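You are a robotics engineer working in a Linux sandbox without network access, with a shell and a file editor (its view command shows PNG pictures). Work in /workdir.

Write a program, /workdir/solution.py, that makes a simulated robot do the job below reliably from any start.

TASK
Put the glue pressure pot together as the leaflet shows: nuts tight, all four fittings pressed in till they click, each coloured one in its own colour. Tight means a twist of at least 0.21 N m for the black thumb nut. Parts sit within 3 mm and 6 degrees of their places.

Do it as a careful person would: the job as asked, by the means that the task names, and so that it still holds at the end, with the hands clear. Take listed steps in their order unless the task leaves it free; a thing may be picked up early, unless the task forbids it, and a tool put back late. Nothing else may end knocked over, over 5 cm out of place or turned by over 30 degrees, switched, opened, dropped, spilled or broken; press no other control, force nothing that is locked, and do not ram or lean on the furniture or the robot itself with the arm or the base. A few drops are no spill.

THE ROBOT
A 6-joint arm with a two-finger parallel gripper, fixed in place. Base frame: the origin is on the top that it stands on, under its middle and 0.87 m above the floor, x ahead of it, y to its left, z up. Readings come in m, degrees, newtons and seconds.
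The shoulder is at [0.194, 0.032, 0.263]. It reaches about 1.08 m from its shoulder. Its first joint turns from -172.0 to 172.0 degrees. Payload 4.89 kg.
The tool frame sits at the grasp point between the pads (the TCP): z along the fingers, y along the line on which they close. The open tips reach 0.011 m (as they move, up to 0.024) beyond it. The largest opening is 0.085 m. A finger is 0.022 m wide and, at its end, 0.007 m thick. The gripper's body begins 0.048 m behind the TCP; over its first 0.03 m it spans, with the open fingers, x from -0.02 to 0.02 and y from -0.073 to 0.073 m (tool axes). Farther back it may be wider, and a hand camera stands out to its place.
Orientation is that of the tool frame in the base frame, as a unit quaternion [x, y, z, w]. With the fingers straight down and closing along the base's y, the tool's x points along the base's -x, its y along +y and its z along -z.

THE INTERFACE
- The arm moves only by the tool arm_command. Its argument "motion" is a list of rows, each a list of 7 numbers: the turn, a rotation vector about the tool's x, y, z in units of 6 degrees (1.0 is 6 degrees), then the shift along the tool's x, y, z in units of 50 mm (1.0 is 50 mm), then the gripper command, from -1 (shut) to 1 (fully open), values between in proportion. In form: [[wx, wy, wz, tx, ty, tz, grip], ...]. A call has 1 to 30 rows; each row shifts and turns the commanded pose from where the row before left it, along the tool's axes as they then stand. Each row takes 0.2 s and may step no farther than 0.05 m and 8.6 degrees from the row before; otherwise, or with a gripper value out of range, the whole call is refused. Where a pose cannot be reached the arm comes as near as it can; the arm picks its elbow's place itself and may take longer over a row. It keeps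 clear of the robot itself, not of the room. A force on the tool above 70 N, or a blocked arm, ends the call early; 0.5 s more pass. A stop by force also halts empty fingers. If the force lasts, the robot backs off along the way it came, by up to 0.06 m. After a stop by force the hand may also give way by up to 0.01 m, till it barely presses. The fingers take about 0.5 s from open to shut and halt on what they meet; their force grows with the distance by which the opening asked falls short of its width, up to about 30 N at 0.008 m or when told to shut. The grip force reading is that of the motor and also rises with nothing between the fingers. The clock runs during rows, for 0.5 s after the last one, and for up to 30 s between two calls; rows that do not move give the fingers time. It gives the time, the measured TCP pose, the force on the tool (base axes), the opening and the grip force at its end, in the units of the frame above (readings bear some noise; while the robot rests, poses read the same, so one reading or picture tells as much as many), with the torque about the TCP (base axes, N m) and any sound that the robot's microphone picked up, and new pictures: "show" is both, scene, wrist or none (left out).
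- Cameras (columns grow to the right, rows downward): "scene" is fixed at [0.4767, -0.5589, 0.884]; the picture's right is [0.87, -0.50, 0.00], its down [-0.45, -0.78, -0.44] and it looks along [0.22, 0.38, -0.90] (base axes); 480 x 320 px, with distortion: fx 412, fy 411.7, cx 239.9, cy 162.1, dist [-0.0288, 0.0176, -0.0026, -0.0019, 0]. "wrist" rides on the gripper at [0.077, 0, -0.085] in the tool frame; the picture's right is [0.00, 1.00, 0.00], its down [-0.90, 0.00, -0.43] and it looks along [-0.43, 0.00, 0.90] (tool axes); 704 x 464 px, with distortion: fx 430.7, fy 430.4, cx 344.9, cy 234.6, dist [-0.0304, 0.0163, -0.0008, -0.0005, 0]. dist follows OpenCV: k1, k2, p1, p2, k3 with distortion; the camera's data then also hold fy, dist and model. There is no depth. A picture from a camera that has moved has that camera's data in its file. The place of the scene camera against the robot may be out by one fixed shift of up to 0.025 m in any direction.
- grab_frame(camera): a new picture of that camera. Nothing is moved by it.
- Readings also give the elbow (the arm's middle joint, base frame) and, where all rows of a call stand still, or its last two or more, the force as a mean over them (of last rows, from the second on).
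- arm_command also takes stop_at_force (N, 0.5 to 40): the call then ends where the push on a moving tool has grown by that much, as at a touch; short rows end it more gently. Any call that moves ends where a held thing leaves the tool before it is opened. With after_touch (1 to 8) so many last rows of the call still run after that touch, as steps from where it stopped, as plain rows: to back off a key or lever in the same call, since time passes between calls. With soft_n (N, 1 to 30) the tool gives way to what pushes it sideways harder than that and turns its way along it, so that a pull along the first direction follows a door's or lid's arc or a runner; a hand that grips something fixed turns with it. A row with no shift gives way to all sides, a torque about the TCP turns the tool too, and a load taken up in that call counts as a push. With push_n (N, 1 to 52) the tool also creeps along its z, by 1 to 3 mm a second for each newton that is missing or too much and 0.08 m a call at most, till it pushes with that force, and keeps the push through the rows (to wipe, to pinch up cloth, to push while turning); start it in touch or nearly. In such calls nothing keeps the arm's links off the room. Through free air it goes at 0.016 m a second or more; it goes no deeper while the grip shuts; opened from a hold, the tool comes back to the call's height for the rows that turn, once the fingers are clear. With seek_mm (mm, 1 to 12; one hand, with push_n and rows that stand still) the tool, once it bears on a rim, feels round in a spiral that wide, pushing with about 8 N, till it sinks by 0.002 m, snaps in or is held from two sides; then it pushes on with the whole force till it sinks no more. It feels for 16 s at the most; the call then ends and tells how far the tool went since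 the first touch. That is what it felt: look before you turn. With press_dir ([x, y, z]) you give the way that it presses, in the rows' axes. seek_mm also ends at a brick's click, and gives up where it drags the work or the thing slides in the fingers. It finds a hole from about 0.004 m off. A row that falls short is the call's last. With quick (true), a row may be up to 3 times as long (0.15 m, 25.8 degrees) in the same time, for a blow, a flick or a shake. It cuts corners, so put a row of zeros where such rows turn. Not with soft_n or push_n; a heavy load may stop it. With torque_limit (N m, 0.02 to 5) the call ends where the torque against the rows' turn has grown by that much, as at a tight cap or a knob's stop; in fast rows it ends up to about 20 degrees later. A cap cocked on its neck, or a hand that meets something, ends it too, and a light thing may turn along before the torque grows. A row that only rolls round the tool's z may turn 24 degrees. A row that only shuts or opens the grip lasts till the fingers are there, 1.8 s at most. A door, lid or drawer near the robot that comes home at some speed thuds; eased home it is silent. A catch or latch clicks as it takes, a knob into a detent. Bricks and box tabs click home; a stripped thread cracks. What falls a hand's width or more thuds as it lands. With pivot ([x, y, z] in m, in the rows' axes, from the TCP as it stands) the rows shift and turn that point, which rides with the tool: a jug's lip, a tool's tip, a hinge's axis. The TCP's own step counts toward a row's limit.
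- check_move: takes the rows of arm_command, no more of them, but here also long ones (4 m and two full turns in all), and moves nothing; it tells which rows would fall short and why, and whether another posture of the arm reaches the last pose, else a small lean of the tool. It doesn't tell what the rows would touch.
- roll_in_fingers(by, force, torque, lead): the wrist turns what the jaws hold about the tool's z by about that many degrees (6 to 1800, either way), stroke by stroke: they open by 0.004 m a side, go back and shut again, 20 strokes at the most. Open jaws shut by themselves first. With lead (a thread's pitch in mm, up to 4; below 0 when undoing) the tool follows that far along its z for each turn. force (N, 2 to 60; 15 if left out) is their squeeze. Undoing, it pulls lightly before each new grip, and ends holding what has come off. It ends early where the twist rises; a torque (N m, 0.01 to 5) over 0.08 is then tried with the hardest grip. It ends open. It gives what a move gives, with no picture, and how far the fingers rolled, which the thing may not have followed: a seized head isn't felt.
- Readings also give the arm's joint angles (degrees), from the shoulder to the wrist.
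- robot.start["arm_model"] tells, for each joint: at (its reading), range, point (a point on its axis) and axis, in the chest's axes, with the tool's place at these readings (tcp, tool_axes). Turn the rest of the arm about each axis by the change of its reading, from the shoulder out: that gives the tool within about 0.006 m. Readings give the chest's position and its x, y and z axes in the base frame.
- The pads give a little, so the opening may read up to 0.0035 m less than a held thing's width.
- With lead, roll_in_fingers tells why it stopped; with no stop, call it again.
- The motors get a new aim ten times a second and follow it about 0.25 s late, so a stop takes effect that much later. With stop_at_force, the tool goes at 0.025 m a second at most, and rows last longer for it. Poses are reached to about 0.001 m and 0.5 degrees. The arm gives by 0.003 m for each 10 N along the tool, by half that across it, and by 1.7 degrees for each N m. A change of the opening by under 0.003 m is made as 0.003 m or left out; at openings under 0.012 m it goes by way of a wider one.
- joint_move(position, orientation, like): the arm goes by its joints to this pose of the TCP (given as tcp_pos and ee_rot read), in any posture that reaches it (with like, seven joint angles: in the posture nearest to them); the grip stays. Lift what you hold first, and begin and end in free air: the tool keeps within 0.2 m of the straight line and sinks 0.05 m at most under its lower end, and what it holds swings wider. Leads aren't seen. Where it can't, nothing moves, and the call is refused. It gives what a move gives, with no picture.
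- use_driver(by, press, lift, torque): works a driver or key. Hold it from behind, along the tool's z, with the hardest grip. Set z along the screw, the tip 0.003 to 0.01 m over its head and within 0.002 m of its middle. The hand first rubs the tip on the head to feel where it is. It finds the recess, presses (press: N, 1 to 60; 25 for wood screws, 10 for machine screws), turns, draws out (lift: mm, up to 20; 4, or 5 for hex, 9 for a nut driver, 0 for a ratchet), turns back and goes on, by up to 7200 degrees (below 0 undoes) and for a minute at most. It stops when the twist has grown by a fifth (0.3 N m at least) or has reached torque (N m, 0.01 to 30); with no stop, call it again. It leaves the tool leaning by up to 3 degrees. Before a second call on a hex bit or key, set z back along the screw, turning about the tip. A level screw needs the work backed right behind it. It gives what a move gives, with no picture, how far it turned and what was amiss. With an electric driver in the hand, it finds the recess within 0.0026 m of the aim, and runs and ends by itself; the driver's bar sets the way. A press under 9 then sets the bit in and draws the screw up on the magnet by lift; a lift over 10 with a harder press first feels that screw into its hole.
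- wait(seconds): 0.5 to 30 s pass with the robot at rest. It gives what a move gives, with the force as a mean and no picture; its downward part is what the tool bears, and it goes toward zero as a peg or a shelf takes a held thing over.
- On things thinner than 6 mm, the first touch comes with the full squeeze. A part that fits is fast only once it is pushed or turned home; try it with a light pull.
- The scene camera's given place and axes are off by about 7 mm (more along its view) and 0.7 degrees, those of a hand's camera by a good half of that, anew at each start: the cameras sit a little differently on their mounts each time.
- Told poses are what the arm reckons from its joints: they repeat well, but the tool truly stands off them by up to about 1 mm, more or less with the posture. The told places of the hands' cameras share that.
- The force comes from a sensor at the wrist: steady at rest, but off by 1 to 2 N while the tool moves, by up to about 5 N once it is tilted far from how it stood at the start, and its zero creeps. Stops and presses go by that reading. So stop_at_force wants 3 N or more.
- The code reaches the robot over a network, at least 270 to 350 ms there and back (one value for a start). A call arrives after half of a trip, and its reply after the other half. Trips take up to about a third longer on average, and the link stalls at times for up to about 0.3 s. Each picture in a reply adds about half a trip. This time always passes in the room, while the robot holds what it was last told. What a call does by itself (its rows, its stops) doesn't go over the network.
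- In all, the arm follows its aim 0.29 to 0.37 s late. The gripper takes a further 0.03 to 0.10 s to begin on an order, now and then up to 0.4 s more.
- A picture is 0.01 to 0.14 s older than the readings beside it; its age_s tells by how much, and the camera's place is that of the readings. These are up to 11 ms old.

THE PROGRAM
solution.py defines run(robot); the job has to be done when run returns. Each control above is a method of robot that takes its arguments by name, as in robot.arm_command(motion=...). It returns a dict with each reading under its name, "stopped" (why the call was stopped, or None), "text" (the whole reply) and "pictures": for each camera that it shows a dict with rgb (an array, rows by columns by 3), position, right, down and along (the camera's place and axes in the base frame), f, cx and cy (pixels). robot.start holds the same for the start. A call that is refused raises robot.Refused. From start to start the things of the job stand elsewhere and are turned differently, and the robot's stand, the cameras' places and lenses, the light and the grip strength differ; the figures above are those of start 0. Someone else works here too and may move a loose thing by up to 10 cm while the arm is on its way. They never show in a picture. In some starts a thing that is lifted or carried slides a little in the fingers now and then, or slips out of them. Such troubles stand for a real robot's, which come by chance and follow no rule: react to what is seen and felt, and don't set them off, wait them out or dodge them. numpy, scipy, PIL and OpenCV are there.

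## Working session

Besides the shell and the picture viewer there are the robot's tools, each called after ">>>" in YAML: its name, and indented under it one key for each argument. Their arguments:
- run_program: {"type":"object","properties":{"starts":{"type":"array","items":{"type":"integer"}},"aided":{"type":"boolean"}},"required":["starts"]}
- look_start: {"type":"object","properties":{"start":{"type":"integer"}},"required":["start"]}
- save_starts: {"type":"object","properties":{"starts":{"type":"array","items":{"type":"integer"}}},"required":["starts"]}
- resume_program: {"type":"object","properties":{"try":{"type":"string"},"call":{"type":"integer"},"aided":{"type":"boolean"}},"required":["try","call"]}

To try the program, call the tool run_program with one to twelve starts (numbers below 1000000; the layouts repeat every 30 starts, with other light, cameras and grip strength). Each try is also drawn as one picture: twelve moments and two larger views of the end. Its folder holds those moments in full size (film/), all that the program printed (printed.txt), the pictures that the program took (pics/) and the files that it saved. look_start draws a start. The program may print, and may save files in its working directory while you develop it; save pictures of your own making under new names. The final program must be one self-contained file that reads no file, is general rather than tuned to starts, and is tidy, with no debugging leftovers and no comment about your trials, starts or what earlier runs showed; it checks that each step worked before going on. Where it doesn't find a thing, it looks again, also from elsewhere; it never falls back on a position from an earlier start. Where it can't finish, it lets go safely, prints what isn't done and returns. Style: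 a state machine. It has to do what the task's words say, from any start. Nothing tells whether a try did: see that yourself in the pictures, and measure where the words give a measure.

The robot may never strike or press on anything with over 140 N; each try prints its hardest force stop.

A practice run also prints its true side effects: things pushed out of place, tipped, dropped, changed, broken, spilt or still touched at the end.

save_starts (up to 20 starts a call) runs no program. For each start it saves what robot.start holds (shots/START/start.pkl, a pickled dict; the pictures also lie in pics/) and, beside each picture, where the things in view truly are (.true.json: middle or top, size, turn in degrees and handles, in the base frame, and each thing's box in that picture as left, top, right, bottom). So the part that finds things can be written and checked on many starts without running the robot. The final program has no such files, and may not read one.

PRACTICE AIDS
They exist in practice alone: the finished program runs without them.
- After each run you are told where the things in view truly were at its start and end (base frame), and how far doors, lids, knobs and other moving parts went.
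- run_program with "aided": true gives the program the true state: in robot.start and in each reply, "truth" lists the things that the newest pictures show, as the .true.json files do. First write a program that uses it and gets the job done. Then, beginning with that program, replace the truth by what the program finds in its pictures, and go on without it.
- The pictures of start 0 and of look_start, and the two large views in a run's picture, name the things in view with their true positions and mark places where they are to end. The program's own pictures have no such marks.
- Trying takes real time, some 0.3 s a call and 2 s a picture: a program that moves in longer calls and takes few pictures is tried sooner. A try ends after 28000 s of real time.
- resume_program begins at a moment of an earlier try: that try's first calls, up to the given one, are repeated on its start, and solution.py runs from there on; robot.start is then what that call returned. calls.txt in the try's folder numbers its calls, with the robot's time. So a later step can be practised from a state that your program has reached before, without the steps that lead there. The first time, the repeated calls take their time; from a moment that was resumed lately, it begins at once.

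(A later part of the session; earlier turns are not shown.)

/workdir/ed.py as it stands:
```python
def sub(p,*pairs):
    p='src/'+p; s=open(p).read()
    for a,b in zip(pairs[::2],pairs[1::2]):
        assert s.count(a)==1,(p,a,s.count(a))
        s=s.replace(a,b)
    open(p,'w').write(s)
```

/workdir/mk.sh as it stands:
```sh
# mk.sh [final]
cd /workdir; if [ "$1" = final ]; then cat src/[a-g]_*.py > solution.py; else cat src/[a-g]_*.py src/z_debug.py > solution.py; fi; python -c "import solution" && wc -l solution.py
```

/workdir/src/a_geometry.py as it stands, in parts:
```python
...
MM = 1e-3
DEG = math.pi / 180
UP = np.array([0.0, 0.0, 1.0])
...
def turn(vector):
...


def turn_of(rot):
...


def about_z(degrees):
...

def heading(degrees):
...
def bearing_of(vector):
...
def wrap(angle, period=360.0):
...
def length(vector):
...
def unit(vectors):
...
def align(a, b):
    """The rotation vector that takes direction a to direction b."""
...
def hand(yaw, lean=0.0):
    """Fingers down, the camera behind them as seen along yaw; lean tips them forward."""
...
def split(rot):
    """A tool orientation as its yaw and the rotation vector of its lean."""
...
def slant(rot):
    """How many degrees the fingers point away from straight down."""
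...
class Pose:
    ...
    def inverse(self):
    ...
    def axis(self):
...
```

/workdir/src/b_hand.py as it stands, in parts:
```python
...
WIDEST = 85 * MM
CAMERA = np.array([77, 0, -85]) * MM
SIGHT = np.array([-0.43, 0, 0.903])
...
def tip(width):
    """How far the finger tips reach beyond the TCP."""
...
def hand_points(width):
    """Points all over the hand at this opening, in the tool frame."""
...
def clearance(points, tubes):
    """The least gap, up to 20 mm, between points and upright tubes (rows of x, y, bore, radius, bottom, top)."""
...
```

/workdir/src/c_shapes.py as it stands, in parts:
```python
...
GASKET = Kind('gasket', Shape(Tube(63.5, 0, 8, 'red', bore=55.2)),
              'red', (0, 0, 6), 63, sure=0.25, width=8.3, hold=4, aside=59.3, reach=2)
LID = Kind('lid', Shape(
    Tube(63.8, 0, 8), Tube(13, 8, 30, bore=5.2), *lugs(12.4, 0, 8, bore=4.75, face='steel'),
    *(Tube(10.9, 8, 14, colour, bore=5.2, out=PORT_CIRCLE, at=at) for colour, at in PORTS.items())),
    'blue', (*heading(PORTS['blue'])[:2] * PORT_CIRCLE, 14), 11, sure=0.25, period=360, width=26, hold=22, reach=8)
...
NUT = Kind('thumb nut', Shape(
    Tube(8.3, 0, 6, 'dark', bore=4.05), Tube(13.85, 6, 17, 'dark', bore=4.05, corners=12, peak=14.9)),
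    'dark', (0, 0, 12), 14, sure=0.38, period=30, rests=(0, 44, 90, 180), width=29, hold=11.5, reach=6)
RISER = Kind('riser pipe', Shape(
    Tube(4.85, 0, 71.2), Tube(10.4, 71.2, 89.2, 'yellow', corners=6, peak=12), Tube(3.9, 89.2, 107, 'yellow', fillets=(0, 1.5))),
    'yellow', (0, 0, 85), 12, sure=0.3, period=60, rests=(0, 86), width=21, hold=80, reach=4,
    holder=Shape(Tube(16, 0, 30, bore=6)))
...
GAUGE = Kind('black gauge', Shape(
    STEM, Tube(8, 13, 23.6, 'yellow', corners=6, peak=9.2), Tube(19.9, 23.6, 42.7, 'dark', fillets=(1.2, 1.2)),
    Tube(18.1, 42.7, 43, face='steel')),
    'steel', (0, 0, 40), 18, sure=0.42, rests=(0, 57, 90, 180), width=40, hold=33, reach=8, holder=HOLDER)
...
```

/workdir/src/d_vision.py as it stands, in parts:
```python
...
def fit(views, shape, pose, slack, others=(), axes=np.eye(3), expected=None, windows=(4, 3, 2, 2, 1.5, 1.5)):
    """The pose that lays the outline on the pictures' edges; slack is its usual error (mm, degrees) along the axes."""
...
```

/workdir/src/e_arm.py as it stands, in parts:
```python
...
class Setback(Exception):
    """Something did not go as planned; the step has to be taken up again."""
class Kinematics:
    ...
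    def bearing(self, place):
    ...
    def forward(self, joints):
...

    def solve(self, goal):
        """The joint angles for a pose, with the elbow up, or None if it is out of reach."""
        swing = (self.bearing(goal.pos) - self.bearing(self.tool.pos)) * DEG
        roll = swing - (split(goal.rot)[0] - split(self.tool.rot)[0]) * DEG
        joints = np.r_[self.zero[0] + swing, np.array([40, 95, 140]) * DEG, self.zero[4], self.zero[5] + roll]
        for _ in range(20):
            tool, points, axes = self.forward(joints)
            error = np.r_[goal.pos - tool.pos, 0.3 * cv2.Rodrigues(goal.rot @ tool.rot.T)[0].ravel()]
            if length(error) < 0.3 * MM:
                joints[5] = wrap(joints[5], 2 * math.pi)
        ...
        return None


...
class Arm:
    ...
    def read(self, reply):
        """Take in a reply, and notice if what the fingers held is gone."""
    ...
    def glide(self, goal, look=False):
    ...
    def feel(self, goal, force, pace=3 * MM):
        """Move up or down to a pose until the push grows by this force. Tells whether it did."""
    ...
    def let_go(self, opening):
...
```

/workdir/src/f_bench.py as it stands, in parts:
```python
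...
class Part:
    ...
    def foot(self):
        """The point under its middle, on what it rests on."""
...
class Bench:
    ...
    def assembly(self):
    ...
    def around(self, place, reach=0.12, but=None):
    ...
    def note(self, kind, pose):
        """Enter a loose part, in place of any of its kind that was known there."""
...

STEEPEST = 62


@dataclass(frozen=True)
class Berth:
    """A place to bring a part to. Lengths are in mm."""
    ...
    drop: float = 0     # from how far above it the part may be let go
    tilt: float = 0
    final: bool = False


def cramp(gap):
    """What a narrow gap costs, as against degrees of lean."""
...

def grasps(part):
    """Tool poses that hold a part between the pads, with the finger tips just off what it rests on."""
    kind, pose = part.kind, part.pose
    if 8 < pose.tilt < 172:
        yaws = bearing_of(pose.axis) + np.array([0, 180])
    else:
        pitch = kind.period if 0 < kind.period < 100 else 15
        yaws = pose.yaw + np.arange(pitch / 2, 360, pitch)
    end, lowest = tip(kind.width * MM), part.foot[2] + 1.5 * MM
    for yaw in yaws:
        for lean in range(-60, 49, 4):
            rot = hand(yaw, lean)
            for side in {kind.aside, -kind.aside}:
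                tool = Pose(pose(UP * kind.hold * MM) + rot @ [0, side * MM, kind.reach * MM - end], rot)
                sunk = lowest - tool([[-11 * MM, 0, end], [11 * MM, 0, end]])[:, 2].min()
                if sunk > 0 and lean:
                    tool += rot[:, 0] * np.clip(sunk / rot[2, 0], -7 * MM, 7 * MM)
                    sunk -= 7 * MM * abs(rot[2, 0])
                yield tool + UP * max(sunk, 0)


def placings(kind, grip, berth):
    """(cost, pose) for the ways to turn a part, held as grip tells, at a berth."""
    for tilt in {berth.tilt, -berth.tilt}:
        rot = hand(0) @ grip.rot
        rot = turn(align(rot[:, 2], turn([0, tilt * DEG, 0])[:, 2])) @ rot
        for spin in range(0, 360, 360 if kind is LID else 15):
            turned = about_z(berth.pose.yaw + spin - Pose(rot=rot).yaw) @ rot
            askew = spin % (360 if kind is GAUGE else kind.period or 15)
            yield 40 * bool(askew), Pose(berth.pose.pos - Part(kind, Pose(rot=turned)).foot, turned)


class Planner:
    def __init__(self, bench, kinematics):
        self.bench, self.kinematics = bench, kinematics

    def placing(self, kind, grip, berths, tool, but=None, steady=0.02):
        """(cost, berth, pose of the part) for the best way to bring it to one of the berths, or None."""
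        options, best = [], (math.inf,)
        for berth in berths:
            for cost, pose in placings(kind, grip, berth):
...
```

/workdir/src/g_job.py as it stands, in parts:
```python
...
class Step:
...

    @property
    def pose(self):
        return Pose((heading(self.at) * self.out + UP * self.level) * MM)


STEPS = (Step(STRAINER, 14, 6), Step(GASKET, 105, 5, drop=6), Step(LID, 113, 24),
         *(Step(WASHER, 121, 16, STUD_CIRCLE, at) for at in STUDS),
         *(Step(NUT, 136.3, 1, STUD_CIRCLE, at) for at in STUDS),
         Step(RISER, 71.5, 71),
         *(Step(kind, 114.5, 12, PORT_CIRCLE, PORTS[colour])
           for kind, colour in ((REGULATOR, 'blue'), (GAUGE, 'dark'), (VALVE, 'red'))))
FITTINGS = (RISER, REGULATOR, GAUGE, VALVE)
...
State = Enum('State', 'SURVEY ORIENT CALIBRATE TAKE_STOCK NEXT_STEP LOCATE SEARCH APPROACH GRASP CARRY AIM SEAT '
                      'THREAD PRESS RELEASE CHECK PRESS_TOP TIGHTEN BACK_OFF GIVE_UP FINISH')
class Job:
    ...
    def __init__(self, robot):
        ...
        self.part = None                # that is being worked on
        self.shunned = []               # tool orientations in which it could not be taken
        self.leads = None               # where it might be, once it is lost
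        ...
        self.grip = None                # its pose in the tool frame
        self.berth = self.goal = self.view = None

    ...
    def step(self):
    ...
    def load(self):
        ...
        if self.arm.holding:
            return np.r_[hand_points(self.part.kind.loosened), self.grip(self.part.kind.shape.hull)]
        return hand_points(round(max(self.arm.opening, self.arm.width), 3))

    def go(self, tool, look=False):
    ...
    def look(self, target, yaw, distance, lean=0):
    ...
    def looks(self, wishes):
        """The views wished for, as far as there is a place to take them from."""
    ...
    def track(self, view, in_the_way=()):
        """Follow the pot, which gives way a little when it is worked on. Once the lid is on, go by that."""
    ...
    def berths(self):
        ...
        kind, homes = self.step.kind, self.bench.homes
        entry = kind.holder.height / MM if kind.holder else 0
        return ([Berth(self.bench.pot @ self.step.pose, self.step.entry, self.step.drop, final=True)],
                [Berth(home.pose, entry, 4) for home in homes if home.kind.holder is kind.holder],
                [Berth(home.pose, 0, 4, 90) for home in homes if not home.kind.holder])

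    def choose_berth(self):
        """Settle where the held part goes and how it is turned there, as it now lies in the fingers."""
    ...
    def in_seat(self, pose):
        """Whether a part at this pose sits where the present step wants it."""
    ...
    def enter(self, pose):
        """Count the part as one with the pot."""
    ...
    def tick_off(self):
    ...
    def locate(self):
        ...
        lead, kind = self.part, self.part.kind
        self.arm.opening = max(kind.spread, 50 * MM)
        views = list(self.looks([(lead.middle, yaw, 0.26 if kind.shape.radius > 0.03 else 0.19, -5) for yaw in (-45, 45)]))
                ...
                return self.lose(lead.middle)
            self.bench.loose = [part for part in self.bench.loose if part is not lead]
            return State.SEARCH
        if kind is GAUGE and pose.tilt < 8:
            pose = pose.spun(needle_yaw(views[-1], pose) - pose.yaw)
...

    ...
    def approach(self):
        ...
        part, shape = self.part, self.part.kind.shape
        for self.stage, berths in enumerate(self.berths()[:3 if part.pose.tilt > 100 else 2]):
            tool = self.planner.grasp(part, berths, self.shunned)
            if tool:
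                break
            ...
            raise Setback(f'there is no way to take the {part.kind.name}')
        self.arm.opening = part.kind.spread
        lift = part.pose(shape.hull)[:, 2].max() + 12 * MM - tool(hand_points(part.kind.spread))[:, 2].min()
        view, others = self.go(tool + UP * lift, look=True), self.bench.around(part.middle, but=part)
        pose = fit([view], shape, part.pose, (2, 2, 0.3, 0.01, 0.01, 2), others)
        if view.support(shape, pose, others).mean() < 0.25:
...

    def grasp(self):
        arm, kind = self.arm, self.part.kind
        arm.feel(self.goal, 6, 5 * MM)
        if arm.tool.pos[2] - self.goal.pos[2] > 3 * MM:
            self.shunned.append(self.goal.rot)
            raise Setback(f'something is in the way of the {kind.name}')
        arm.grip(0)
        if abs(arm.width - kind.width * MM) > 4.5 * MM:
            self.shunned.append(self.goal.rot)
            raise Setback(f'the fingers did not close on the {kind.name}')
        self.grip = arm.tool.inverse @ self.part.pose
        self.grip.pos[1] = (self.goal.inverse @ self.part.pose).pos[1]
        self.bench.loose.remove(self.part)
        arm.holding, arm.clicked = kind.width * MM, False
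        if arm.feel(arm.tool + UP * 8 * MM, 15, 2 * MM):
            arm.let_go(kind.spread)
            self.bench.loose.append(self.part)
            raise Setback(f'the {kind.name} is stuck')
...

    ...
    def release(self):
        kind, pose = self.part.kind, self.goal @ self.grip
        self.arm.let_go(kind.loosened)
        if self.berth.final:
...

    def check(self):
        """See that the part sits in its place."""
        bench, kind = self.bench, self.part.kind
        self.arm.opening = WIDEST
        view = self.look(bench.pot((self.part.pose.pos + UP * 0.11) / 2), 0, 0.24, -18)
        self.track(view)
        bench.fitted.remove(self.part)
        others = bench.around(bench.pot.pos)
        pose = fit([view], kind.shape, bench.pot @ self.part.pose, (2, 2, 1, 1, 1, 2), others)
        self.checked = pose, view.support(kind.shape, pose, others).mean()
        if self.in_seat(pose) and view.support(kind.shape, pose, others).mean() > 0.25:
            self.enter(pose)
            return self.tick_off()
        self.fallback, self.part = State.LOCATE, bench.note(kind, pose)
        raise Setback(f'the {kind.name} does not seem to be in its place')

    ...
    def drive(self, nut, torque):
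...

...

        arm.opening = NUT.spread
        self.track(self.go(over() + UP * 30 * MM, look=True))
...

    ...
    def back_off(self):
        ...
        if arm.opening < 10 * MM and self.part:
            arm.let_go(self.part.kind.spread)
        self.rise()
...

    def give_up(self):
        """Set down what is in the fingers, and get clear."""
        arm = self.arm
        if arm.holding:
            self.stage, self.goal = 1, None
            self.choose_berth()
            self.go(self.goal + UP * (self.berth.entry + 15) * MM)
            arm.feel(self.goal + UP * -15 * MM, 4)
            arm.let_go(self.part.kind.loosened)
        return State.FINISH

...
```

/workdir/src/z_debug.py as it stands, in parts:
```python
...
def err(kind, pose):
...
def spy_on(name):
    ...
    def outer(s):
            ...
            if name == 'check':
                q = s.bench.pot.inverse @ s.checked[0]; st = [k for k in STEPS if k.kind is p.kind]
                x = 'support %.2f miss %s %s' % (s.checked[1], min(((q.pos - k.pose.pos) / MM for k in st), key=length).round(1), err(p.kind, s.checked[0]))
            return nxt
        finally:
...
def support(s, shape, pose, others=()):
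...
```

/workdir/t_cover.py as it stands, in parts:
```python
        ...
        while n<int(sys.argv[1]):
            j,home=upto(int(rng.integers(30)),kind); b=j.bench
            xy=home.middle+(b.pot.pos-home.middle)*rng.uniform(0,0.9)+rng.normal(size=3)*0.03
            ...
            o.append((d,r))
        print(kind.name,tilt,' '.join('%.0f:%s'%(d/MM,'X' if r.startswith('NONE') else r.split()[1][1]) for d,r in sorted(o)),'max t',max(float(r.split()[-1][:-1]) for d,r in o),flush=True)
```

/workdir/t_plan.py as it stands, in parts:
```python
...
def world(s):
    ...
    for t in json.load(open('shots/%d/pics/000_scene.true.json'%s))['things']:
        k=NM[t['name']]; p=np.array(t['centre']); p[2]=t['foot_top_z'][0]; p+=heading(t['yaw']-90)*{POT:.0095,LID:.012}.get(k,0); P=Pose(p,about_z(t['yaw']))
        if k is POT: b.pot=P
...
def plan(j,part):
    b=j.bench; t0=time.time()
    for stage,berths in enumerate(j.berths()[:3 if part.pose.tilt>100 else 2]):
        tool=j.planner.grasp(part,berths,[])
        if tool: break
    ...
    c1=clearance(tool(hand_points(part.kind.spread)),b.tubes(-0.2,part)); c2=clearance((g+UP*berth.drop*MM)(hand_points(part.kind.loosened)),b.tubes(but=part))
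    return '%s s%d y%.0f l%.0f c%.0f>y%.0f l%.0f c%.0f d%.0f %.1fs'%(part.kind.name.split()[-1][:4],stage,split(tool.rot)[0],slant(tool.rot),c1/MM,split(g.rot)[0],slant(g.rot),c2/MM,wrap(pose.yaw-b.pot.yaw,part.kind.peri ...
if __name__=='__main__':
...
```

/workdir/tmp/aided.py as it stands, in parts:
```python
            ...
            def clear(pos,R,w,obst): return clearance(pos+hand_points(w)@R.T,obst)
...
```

```bash
cd /workdir; export OMP_NUM_THREADS=1 OPENBLAS_NUM_THREADS=1; sed -i "s/^        k=NM\[t\['name'\]\]; p=/        if t['name'] not in NM: continue\n        k=NM[t['name']]; p=/" t_plan.py; sed -i "s/j,home=upto(int(rng.integers(30)),kind); b=j.bench/try: j,home=upto(int(rng.integers(30)),kind); b=j.bench\n            except ValueError: continue/" t_cover.py
timeout 560 python t_cover.py 16 STRAINER WASHER NUT RISER > tmp/a.txt & timeout 560 python t_cover.py 16 REGULATOR GAUGE VALVE; wait; cat tmp/a.txt
```

```text
blue regulator 0 77:X 88:0 91:0 92:0 97:0 109:0 110:0 115:0 118:0 119:0 137:0 137:0 139:0 144:0 148:0 191:0 max t 0.7
blue regulator 88 81:X 81:X 91:0 95:X 124:X 125:X 126:X 134:0 139:X 139:X 141:0 142:X 149:X 173:X 174:0 249:0 max t 0.5
blue regulator 180 76:X 92:X 93:2 94:X 96:2 98:X 118:X 123:2 126:2 148:X 150:2 150:2 162:2 177:2 186:2 224:X max t 14.8
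black gauge 0 86:X 95:0 98:0 122:0 125:0 126:0 129:0 134:0 141:0 169:0 172:0 172:0 173:0 174:0 198:0 258:0 max t 1.6
black gauge 57 84:X 85:0 92:X 97:X 98:X 111:0 119:X 121:X 143:0 146:X 151:0 168:0 173:0 195:0 200:0 255:0 max t 0.4
black gauge 90 82:X 86:X 122:X 141:X 147:0 148:0 165:X 173:X 179:X 195:X 210:0 229:X 233:0 247:X 252:X 260:X max t 0.5
black gauge 180 83:X 85:2 111:2 119:2 119:2 125:2 125:2 147:2 163:2 170:2 207:2 208:2 236:2 237:2 267:2 269:2 max t 34.4
red valve 0 82:X 86:0 91:0 98:0 117:0 127:0 143:0 150:0 173:0 183:0 193:0 194:0 255:0 284:0 307:0 348:0 max t 0.4
red valve 91 84:X 89:X 100:X 102:X 104:X 118:X 137:X 137:X 140:0 149:X 203:0 277:X 278:0 286:X 366:X 404:X max t 0.4
red valve 180 95:X 95:X 106:X 118:X 135:X 141:X 145:X 195:X 212:X 233:X 241:X 245:X 271:X 272:X 317:X 353:X max t 6.3
strainer 0 89:0 93:0 99:0 106:0 106:0 107:0 109:0 109:0 110:0 113:0 114:0 118:0 118:0 143:0 143:0 158:0 max t 0.1
strainer 90 81:X 94:X 97:X 101:X 109:X 119:1 121:X 132:1 143:X 166:1 176:X 182:X 184:X 188:1 212:X 224:1 max t 1.8
strainer 180 83:X 93:X 107:2 109:X 123:X 127:X 130:X 131:X 134:2 145:2 153:2 157:2 170:2 173:2 177:2 197:2 max t 5.7
washer 0 77:X 81:X 87:X 89:0 99:0 115:0 128:0 146:0 154:0 155:0 162:0 170:0 175:0 178:0 193:0 231:0 max t 1.3
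washer 90 80:X 83:X 91:X 94:X 107:X 109:X 114:X 124:X 129:X 132:X 141:X 152:X 156:X 173:X 196:X 216:X max t 2.8
thumb nut 0 80:X 83:1 96:1 97:1 126:0 133:0 138:0 171:0 178:0 208:0 226:0 228:0 243:0 245:0 254:0 270:0 max t 1.0
thumb nut 44 82:X 87:X 111:0 118:X 120:0 129:X 134:0 177:0 195:0 214:0 220:0 222:0 228:0 236:0 260:0 262:0 max t 0.6
thumb nut 90 81:X 82:X 89:X 90:X 111:X 116:1 117:1 125:1 126:1 178:X 205:X 205:1 206:1 237:1 272:1 295:1 max t 2.4
thumb nut 180 92:2 96:2 97:2 102:2 105:2 120:2 137:2 141:2 144:2 150:2 161:2 174:2 183:2 217:2 221:2 242:2 max t 33.2
riser pipe 0 74:X 75:X 81:X 99:0 106:0 121:0 122:0 122:0 147:0 147:0 147:0 150:0 179:0 205:0 228:0 257:0 max t 0.2
riser pipe 86 84:X 87:X 118:0 122:0 126:X 135:X 139:X 149:X 152:X 153:X 154:0 158:X 169:X 172:X 197:X 201:0 max t 0.3
```

```bash
cd /workdir; export OMP_NUM_THREADS=1 OPENBLAS_NUM_THREADS=1; mkdir -p bak; cp -r src bak/src_018; python - <<'E'
from ed import sub
sub('c_shapes.py','''
    @property
    def spread(self):
        """The opening to come down over it with."""
        return (self.width + 14) * MM

    @property
    def loosened(self):
        """The opening to let go of it with."""
        return (self.width + 8) * MM
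''','''
    def span(self, grip):
        """How far it keeps the pads apart, held at this pose in the tool frame: across, or end to end."""
        return self.shape.height if abs(grip.axis[1]) > 0.7 else self.width * MM

    def spread(self, grip):
        """The opening to come down over it with."""
        return min(self.span(grip) + 14 * MM, WIDEST)

    def loosened(self, grip):
        """The opening to let go of it with."""
        return min(self.span(grip) + 8 * MM, WIDEST)
''',"sure=0.25, width=8.3","sure=0.25, rests=(0, 15, 30), width=8.3")
sub('e_arm.py','''    def solve(self, goal):''','''    def spine(self, joints):
        """Points along the middle of the forearm and the wrist."""
        _, points, axes = self.forward(joints)
        bend = points[4] + axes[4] * (axes[4] @ (points[5] - points[4]))
        chain = [*points[2:5], bend, points[5]]
        return np.concatenate([np.linspace(a, b, 7) for a, b in zip(chain, chain[1:])])

    def solve(self, goal):''')
s=open('src/f_bench.py').read()
a=s.index('def grasps(part)')
s=s[:a]+'''def grasps(part):
    """Tool poses that hold a part between the pads, with the finger tips just off what it rests on."""
    kind, pose = part.kind, part.pose
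    if 8 < pose.tilt < 172:
        yaws = bearing_of(pose.axis) + np.arange(0, 360, 90 if abs(pose.tilt - 90) < 6 and kind is not RISER else 180)
    else:
        pitch = kind.period if 0 < kind.period < 100 else 15
        yaws = pose.yaw + np.arange(pitch / 2, 360, pitch)
    lowest = part.foot[2] + 1.5 * MM
    for yaw, lean, side in itertools.product(yaws, range(-60, 49, 4), {kind.aside, -kind.aside}):
        rot = hand(yaw, lean)
        span = kind.span(Pose(rot=rot.T @ pose.rot))
        place, end = part.middle if span == kind.shape.height else pose(UP * kind.hold * MM), tip(span)
        tool = Pose(place + rot @ [0, side * MM, kind.reach * MM - end], rot)
        sunk = lowest - tool([[-11 * MM, 0, end], [11 * MM, 0, end]])[:, 2].min()
        if sunk > 0 and lean:
            tool += rot[:, 0] * np.clip(sunk / rot[2, 0], -7 * MM, 7 * MM)
            sunk -= 7 * MM * abs(rot[2, 0])
        yield tool + UP * max(sunk, 0)


def placings(kind, grip, berth):
    """(cost, pose) for the ways to turn a part, held as grip tells, at a berth."""
    rot = hand(0) @ grip.rot
    rot = turn(align(rot[:, 2], unit(rot[:, 2] * [1, 1, 0]) if berth.lying else UP)) @ rot
    yaw = bearing_of(rot[:, 2]) if berth.lying else Pose(rot=rot).yaw
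    for spin in range(0, 360, 360 if kind is LID else 15):
        turned = about_z(berth.pose.yaw + spin - yaw) @ rot
        askew = berth.final and spin % (360 if kind is GAUGE else kind.period or 15) > 0
        yield (0.4 * abs(wrap(spin)) if berth.lying else 40 * askew,
               Pose(berth.pose.pos - Part(kind, Pose(rot=turned)).foot, turned))


class Planner:
    def __init__(self, bench, kinematics):
        self.bench, self.kinematics = bench, kinematics

    def posture(self, tool):
        """The joint angles for a pose, or None if the arm does not get there or would touch something."""
        within = length((tool(UP * -0.2) - self.kinematics.points[0])[:2]) < 1.0
        joints = self.kinematics.solve(tool) if within else None
        padded = self.bench.tubes() * [1, 1, 0, 1, 1, 1] + [0, 0, 0, LINK_RADIUS, 0, LINK_RADIUS]
        return joints if joints is not None and clearance(self.kinematics.spine(joints), padded) > 0 else None

    def placing(self, kind, grip, berths, tool, but=None, steady=0.02):
        """(cost, berth, pose of the part) for the best way to bring it to one of the berths, or None."""
        options, best = [], (math.inf,)
        for berth in berths:
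            for cost, pose in placings(kind, grip, berth):
                goal = pose @ grip.inverse
                lean = slant(goal.rot)
                if lean > (12 if berth.final and kind is NUT else STEEPEST):
                    break
                cost += lean + steady * length(turn_of(goal.rot @ tool.rot.T)) / DEG + 30 * length(goal.pos - tool.pos)
                options.append((cost, berth, pose, goal))
        tubes = self.bench.tubes(but=but) if options else None
        for cost, berth, pose, goal in sorted(options, key=lambda option: option[0]):
            if cost >= best[0]:
                break
            cost += cramp(clearance((goal + UP * berth.drop * MM)(hand_points(kind.loosened(grip))), tubes))
            if cost < best[0] and not berth.final:
                cost += cramp(clearance((pose + UP * (berth.entry + 6 * bool(berth.entry)) * MM)(kind.shape.hull), tubes[1:]))
            joints = self.posture(goal) if cost < best[0] else None
            if joints is not None and not (berth.final and kind is NUT and joints[5] > self.kinematics.limits[5, 1] - 255 * DEG):
                best = cost, berth, pose
        return best if best[0] < math.inf else None

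    def grasp(self, part, berths, shunned):
        """The best tool pose to take a part with so that it can be brought to one of the berths, or None."""
        kind, best = part.kind, (math.inf, None)
        outward, tubes = self.kinematics.bearing(part.middle), self.bench.tubes(part.foot[2] - 6 * MM, part)
        options = [(slant(tool.rot) + 0.04 * abs(wrap(split(tool.rot)[0] - outward))
                    + 15 * abs(tool.rot[:, 1] @ part.pose.axis)
                    + 60 * sum(abs(tool.rot[:, 1] @ line) > 0.9 for line in shunned), tool) for tool in grasps(part)]
        for cost, tool in sorted(options, key=lambda option: option[0]):
            if cost >= best[0]:
                break
            grip = tool.inverse @ part.pose
            points = hand_points(kind.spread(grip))
            cost += cramp(min(clearance(tool(points), tubes), clearance(grip.inverse(points), kind.shape.table)))
            if cost < best[0] and self.posture(tool) is not None:
                placing = self.placing(kind, grip, berths, tool, part)
                if placing and cost + placing[0] / 2 < best[0]:
                    best = cost + placing[0] / 2, tool
        return best[1]

    def viewpoint(self, target, yaw, distance, lean, points):
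        """A free pose from which the camera sees the target, as near as can be to the one asked for."""
        outward, tubes = self.kinematics.bearing(target), self.bench.tubes()
        for farther, outward_lean, swing in itertools.product((1, 1.25, 1.6), (0, 10, 20, 30, 40, -10), (0, 20, -20, 40, -40)):
            rot = turn(heading(outward - 90) * outward_lean * DEG) @ hand(outward + yaw + swing, lean)
            tool = Pose(target - rot @ (SIGHT * distance * farther + CAMERA), rot)
            if clearance(tool(points), tubes) > 15 * MM and self.posture(tool) is not None:
                return tool
        raise Setback('there is no free place to look from')


'''
s=s.replace("    tilt: float = 0\n    final: bool = False","    lying: bool = False # on its side, its top toward the pose's yaw\n    final: bool = False").replace("STEEPEST = 62\n","STEEPEST = 62\nLINK_RADIUS = 55 * MM\n")
open('src/f_bench.py','w').write(s)
sub('g_job.py',
"return np.r_[hand_points(self.part.kind.loosened), self.grip","return np.r_[hand_points(self.part.kind.loosened(self.grip)), self.grip",
'''        entry = kind.holder.height / MM if kind.holder else 0
        return ([Berth(self.bench.pot @ self.step.pose, self.step.entry, self.step.drop, final=True)],
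                [Berth(home.pose, entry, 4) for home in homes if home.kind.holder is kind.holder],
                [Berth(home.pose, 0, 4, 90) for home in homes if not home.kind.holder])
''','''        entry, drop = (kind.holder.height / MM, 3) if kind.holder else (0, 10)
        roomy = [home.pose.pos for home in homes if home.kind in (LID, GASKET)]
        return ([Berth(self.bench.pot @ self.step.pose, self.step.entry, self.step.drop, final=True)],
                [Berth(home.pose, entry, drop) for home in homes if home.kind.holder is kind.holder],
                [Berth(Pose(spot, about_z(self.arm.kinematics.bearing(spot) + 180)), 0, 10, lying=True)
                 for spot in roomy if max(kind.rests) > 80])
''',
"self.arm.opening = max(kind.spread, 50 * MM)","self.arm.opening = 50 * MM",
'''        self.bench.loose = [part for part in self.bench.loose if part is not lead]
        self.leads, self.part = None, self.bench.note(kind, pose)
''','''        lead.pose = pose
        self.bench.loose = [part for part in self.bench.loose if part is not lead]
        self.leads, self.part = None, self.bench.note(kind, pose)
''',
'''        for self.stage, berths in enumerate(self.berths()[:3 if part.pose.tilt > 100 else 2]):
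            tool = self.planner.grasp(part, berths, self.shunned)
''','''        for self.stage in range(part.pose.tilt > 8, 3):
            tool = self.planner.grasp(part, self.berths()[self.stage], self.shunned)
''',
'''        self.arm.opening = part.kind.spread
        lift = part.pose(shape.hull)[:, 2].max() + 12 * MM - tool(hand_points(part.kind.spread))[:, 2].min()
''','''        self.grip = tool.inverse @ part.pose
        self.arm.opening = part.kind.spread(self.grip)
        lift = part.pose(shape.hull)[:, 2].max() + 12 * MM - tool(hand_points(self.arm.opening))[:, 2].min()
''',
"pose = fit([view], shape, part.pose, (2, 2, 0.3, 0.01, 0.01, 2), others)","pose = fit([view], shape, part.pose, (2, 2, 1, 0.3, 0.3, 2), others, windows=(8, 6, 4, 3, 2, 2))",
'''        arm, kind = self.arm, self.part.kind
        arm.feel(self.goal, 6, 5 * MM)
        if arm.tool.pos[2] - self.goal.pos[2] > 3 * MM:
            self.shunned.append(self.goal.rot)
            raise Setback(f'something is in the way of the {kind.name}')
        arm.grip(0)
        if abs(arm.width - kind.width * MM) > 4.5 * MM:
            self.shunned.append(self.goal.rot)
            raise Setback(f'the fingers did not close on the {kind.name}')
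        self.grip = arm.tool.inverse @ self.part.pose
        self.grip.pos[1] = (self.goal.inverse @ self.part.pose).pos[1]
        self.bench.loose.remove(self.part)
        arm.holding, arm.clicked = kind.width * MM, False
        if arm.feel(arm.tool + UP * 8 * MM, 15, 2 * MM):
            arm.let_go(kind.spread)
''','''        """Come down over the part, close on it and ease it up. If a finger lands on a board's edge, hold it higher."""
        arm, kind, span = self.arm, self.part.kind, self.part.kind.span(self.grip)
        self.shunned.append(self.goal.rot[:, 1])
        if arm.feel(self.goal, 6, 5 * MM):
            if arm.tool.pos[2] - self.goal.pos[2] > 10 * MM:
                raise Setback(f'something is in the way of the {kind.name}')
            arm.glide(arm.tool + UP * (tip(span) - tip(arm.width) + 0.5 * MM))
        arm.grip(0)
        if abs(arm.width - span) > 4.5 * MM:
            raise Setback(f'the fingers did not close on the {kind.name}')
        self.grip, self.origin = arm.tool.inverse @ self.part.pose, arm.tool
        self.grip.pos[1] = (self.goal.inverse @ self.part.pose).pos[1]
        self.bench.loose.remove(self.part)
        arm.holding, arm.clicked = span, False
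        if arm.feel(arm.tool + UP * 8 * MM, 15, 2 * MM):
            arm.let_go(kind.spread(self.grip))
''',
"self.arm.let_go(kind.loosened)","self.arm.let_go(kind.loosened(self.grip))",
'''        """See that the part sits in its place."""
        bench, kind = self.bench, self.part.kind
        self.arm.opening = WIDEST
        view = self.look(bench.pot((self.part.pose.pos + UP * 0.11) / 2), 0, 0.24, -18)
        self.track(view)
        bench.fitted.remove(self.part)
        others = bench.around(bench.pot.pos)
        pose = fit([view], kind.shape, bench.pot @ self.part.pose, (2, 2, 1, 1, 1, 2), others)
        self.checked = pose, view.support(kind.shape, pose, others).mean()
        if self.in_seat(pose) and view.support(kind.shape, pose, others).mean() > 0.25:
            self.enter(pose)
            return self.tick_off()
        self.fallback, self.part = State.LOCATE, bench.note(kind, pose)
''','''        """See that the part sits in its place: from above, and from the sides if that does not show it."""
        bench, part, kind = self.bench, self.part, self.part.kind
        self.arm.opening = WIDEST
        target = bench.pot((part.pose.pos + UP * 0.11) / 2)
        for view in self.looks([(target, 0, 0.24, -18), (target, -70, 0.24, 10), (target, 70, 0.24, 10)]):
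            self.track(view)
            others = [(other.kind.shape, other.pose) for other in bench.assembly[:-1]]
            pose = fit([view], kind.shape, bench.pot @ part.pose, (2, 2, 1, 1, 1, 2), others)
            if self.in_seat(pose) and view.support(kind.shape, pose, others).mean() > 0.25:
                part.pose = bench.pot.inverse @ pose.level
                return self.tick_off()
        bench.fitted.remove(part)
        self.fallback, self.part = State.LOCATE, bench.note(kind, bench.pot @ part.pose)
''',
"arm.opening = NUT.spread","arm.opening = NUT.spread(Pose())",
"arm.let_go(self.part.kind.spread)","arm.let_go(self.part.kind.spread(self.grip))",
'''        """Set down what is in the fingers, and get clear."""
        arm = self.arm
        if arm.holding:
            self.stage, self.goal = 1, None
            self.choose_berth()
            self.go(self.goal + UP * (self.berth.entry + 15) * MM)
            arm.feel(self.goal + UP * -15 * MM, 4)
            arm.let_go(self.part.kind.loosened)
''','''        """Put what is in the fingers back where it came from."""
        if self.arm.holding:
            self.go(self.origin + UP * 45 * MM)
            self.arm.feel(self.origin + UP * -10 * MM, 4)
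            self.arm.let_go(self.part.kind.loosened(self.grip))
''',
"self.shunned = []               # tool orientations in which it could not be taken","self.shunned = []               # lines along which the fingers have been tried on it",
"        self.berth = self.goal = self.view = None","        self.origin = None              # the tool's pose when it was taken\n        self.berth = self.goal = self.view = None")
sub('z_debug.py','''                q = s.bench.pot.inverse @ s.checked[0]; st = [k for k in STEPS if k.kind is p.kind]
                x = 'support %.2f miss %s %s' % (s.checked[1], min(((q.pos - k.pose.pos) / MM for k in st), key=length).round(1), err(p.kind, s.checked[0]))
''','''                x = 'miss %s %s' % (min(((p.pose.pos - k.pose.pos) / MM for k in STEPS if k.kind is p.kind), key=length).round(1), err(p.kind, s.bench.pot @ p.pose))
''')
t=open('t_plan.py').read()
t=t.replace("""    for stage,berths in enumerate(j.berths()[:3 if part.pose.tilt>100 else 2]):
        tool=""","""    for stage in range(part.pose.tilt>8,3):
        berths=j.berths()[stage]; tool=""").replace("part.kind.spread)","part.kind.spread(grip))").replace("part.kind.loosened)","part.kind.loosened(grip))").replace("'%s s%d y","'%s s%d%s y").replace("[:4],stage,","[:4],stage,'e'*(abs(grip.axis[1])>.7),")
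open('t_plan.py','w').write(t)
t=open('t_cover.py').read().replace("r.split()[1][1])","r.split()[1][1:])")
open('t_cover.py','w').write(t)
E
sh mk.sh; python t_plan.py 0 6 17
timeout 500 python t_cover.py 16 STRAINER WASHER NUT RISER > tmp/a.txt & timeout 500 python t_cover.py 16 REGULATOR GAUGE VALVE; wait; cat tmp/a.txt
```

```text
1631 solution.pyTraceback (most recent call last):
  File "/workdir/t_plan.py", line 27, in <module>
    o.append(plan(j,part)[0]); b.loose.remove(part); st=j.steps.pop(0); b.fitted.append(Part(st.kind,st.pose+UP*(-0.0078*(st.kind is NUT))))
             ~~~~^^^^^^^^
  File "/workdir/t_plan.py", line 21, in plan
    return '%s s%d%s y%.0f l%.0f c%.0f>y%.0f l%.0f c%.0f d%.0f %.1fs'%(part.kind.name.split()[-1][:4],stage,'e'*(abs(grip.axis[1])>.7),split(tool.rot)[0],slant(tool.rot),c1/MM,split(g.rot)[0],slant(g.rot),c2/MM,wrap(pose.yaw-b.pot.yaw,part.kind.period or (360 if part.kind is GAUGE else 1)),time.time()-t0),berth,pose
                                                                                                            ~~~^^~~~~~~~~~~~~~~~~~~~~~
TypeError: can't multiply sequence by non-int of type 'numpy.bool'
Traceback (most recent call last):
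  File "/workdir/t_cover.py", line 21, in <module>
    n+=1; b.loose.append(p); r=plan(j,p)[0]
                               ~~~~^^^^^
  File "/workdir/t_plan.py", line 21, in plan
    return '%s s%d%s y%.0f l%.0f c%.0f>y%.0f l%.0f c%.0f d%.0f %.1fs'%(part.kind.name.split()[-1][:4],stage,'e'*(abs(grip.axis[1])>.7),split(tool.rot)[0],slant(tool.rot),c1/MM,split(g.rot)[0],slant(g.rot),c2/MM,wrap(pose.yaw-b.pot.yaw,part.kind.period or (360 if part.kind is GAUGE else 1)),time.time()-t0),berth,pose
                                                                                                            ~~~^^~~~~~~~~~~~~~~~~~~~~~
TypeError: can't multiply sequence by non-int of type 'numpy.bool'
Traceback (most recent call last):
  File "/workdir/t_cover.py", line 21, in <module>
    n+=1; b.loose.append(p); r=plan(j,p)[0]
                               ~~~~^^^^^
  File "/workdir/t_plan.py", line 21, in plan
    return '%s s%d%s y%.0f l%.0f c%.0f>y%.0f l%.0f c%.0f d%.0f %.1fs'%(part.kind.name.split()[-1][:4],stage,'e'*(abs(grip.axis[1])>.7),split(tool.rot)[0],slant(tool.rot),c1/MM,split(g.rot)[0],slant(g.rot),c2/MM,wrap(pose.yaw-b.pot.yaw,part.kind.period or (360 if part.kind is GAUGE else 1)),time.time()-t0),berth,pose
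                                                                                                            ~~~^^~~~~~~~~~~~~~~~~~~~~~
TypeError: can't multiply sequence by non-int of type 'numpy.bool'
```

```bash
cd /workdir; export OMP_NUM_THREADS=1 OPENBLAS_NUM_THREADS=1; sed -i "s/'e'\*(abs(grip.axis\[1\])>.7)/'e'*int(abs(grip.axis[1])>.7)/" t_plan.py; python t_plan.py 0 6 2>&1 | tail -3
timeout 500 python t_cover.py 16 STRAINER WASHER NUT RISER > tmp/a.txt 2>&1 & timeout 500 python t_cover.py 16 REGULATOR GAUGE VALVE GASKET LID 2>&1 | tail -14; wait; cat tmp/a.txt
```

```text
0 stra s0 y-23 l0 c20>y-29 l0 c8 d-0 0.1s | gask s0 y-52 l24 c10>y16 l24 c3 d0 1.7s | lid s0 y7 l0 c20>y32 l0 c20 d0 0.2s | wash s0 y-7 l0 c20>y-13 l0 c2 d0 1.0s | wash s0 y-7 l0 c20>y-13 l0 c2 d0 0.9s | wash s0 y-7 l0 c20>y-13 l0 c2 d0 1.2s | nut s0 y0 l0 c20>y84 l0 c16 d0 0.2s | nut s0 y0 l0 c20>y54 l0 c16 d0 0.2s | nut s0 y0 l0 c20>y54 l0 c16 d0 0.3s | pipe s0 y-15 l0 c20>y9 l0 c5 d0 0.0s | regu s0 y-30 l0 c20>y-36 l0 c18 d-0 0.1s | gaug s0 y7 l4 c20>y32 l4 c7 d0 0.5s | valv s0 y-15 l28 c12>y9 l28 c10 d0 0.3s
6 stra s0 y-23 l0 c20>y-27 l0 c8 d0 0.1s | gask s0 y-52 l24 c9>y-12 l24 c3 d0 1.7s | lid s0 y12 l0 c20>y3 l0 c20 d0 0.2s | wash s0 y-18 l0 c19>y-12 l0 c2 d0 1.1s | wash s0 y-4 l0 c20>y3 l0 c2 d-0 1.0s | wash s0 y-4 l0 c20>y3 l0 c2 d-0 1.3s | nut s0 y-26 l0 c20>y86 l0 c16 d0 0.3s | nut s0 y4 l0 c20>y56 l0 c16 d0 0.2s | nut s0 y4 l0 c20>y56 l0 c16 d0 0.3s | pipe s0 y-15 l0 c20>y-19 l0 c5 d0 0.0s | regu s0 y-30 l0 c20>y-34 l0 c7 d-0 0.1s | gaug s0 y7 l4 c20>y3 l4 c7 d0 0.5s | valv s0 y-15 l28 c12>y-19 l28 c10 d0 0.4s
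blue regulator 0 77:X 88:0 91:0 92:0 97:0 109:0 110:0 115:0 118:0 119:0 137:0 137:0 139:0 144:0 148:0 191:0 max t 1.1
blue regulator 88 81:X 81:X 91:1 95:2e 124:2e 125:2 126:X 134:1 139:2 139:2e 141:1 142:2e 149:2 173:2 174:1 249:1 max t 0.8
blue regulator 180 76:X 92:X 93:2 94:X 96:2 98:2 118:X 123:2 126:2 148:X 150:2 150:2 162:2 177:2 186:2 224:2 max t 1.9
black gauge 0 86:X 95:0 98:0 122:0 125:0 126:0 129:0 134:0 141:0 169:0 172:0 172:0 173:0 174:0 198:0 258:0 max t 2.3
black gauge 57 84:X 85:1 92:X 97:X 98:X 111:1 119:X 121:X 143:1 146:X 151:1 168:1 173:1 195:1 200:1 255:1 max t 0.7
black gauge 90 82:X 86:2e 122:2 141:2 147:1 148:1 165:2e 173:2 179:2e 195:2 210:1 229:2e 233:1 247:2 252:2 260:2e max t 0.9
black gauge 180 83:X 85:2 111:2 119:2 119:2 125:2 125:2 147:2 163:2 170:2 207:2 208:2 236:2 237:2 267:2 269:2 max t 4.8
red valve 0 82:X 86:0 91:0 98:0 117:0 127:0 143:0 150:0 173:0 183:0 193:0 194:0 255:0 284:0 307:0 348:0 max t 0.6
red valve 91 84:X 89:X 100:2e 102:2e 104:X 118:2 137:2 137:2 140:1 149:2 203:2 277:2e 278:1 286:2e 366:2e 404:X max t 0.9
red valve 180 95:X 95:X 106:2 118:2 135:2 141:2 145:X 195:X 212:2 233:2 241:2 245:2 271:X 272:2 317:X 353:X max t 1.1
gasket 0 130:0 139:0 142:0 152:0 153:0 164:0 185:0 206:0 292:0 299:0 308:0 313:0 322:0 336:0 341:0 345:0 max t 1.9
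gasket 15 180:X 185:1 195:X 215:X 220:1 225:1 226:1 234:1 234:1 274:1 276:1 279:1 284:X 307:1 310:1 314:X max t 0.8
gasket 30 139:X 186:1 194:1 204:1 206:1 208:1 238:1 267:X 278:1 289:1 293:1 300:X 300:1 320:X 330:X 346:1 max t 1.2
lid 0 129:0 131:0 222:0 248:0 251:0 264:0 272:0 277:0 287:0 291:0 299:0 304:0 313:0 326:0 336:0 372:0 max t 0.3
strainer 0 89:0 93:0 99:0 106:0 106:0 107:0 109:0 109:0 110:0 113:0 114:0 118:0 118:0 143:0 143:0 158:0 max t 0.1
strainer 90 81:X 94:X 97:X 101:X 109:X 119:1 121:X 132:1 143:X 166:1 176:X 182:X 184:2 188:1 212:X 224:1 max t 1.7
strainer 180 83:X 93:X 107:X 109:X 123:X 127:X 130:X 131:X 134:X 145:X 153:X 157:X 170:X 173:X 177:X 197:X max t 1.7
washer 0 77:X 81:X 87:X 89:0 99:0 115:0 128:0 146:0 154:0 155:0 162:0 170:0 175:0 178:0 193:0 231:0 max t 1.8
washer 90 80:2 83:2e 91:1 94:2e 107:2e 109:1 114:2 124:1 129:2 132:1 141:2 152:1 156:1 173:1 196:1 216:1 max t 1.4
thumb nut 0 80:X 83:X 96:1 97:1 126:0 133:0 138:0 171:0 178:0 208:0 226:0 228:0 243:0 245:0 254:0 270:0 max t 0.9
thumb nut 44 82:X 87:X 111:1 118:2 120:1 129:2 134:1 177:1 195:1 214:1 220:1 222:1 228:1 236:1 260:1 262:1 max t 0.8
thumb nut 90 81:X 82:X 89:2e 90:X 111:2e 116:1 117:1 125:1 126:1 178:2 205:2 205:1 206:1 237:1 272:1 295:1 max t 1.0
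thumb nut 180 92:2 96:2 97:2 102:2 105:2 120:2 137:2 141:2 144:2 150:2 161:2 174:2 183:2 217:2 221:2 242:2 max t 3.1
riser pipe 0 74:X 75:X 81:X 99:0 106:0 121:0 122:0 122:0 147:0 147:0 147:0 150:0 179:0 205:0 228:0 257:0 max t 0.4
riser pipe 86 84:X 87:X 118:1 122:1 126:X 135:2 139:2 149:X 152:2 153:2 154:1 158:2 169:X 172:2 197:X 201:1 max t 0.3
```

```bash
cd /workdir; sh mk.sh; cat > sm.sh <<'E'
# sm.sh RUN : setbacks per start
for d in runs/$1_start*; do echo "$(basename $d): $(grep -h '^[A-Z]' $d/out.txt | cut -c1-64 | uniq -c | sed 's/^ *1 //; s/^ *//' | tr '\n' '|' | cut -c1-${2:-420})"; done
E
```

```text
1631 solution.py
```

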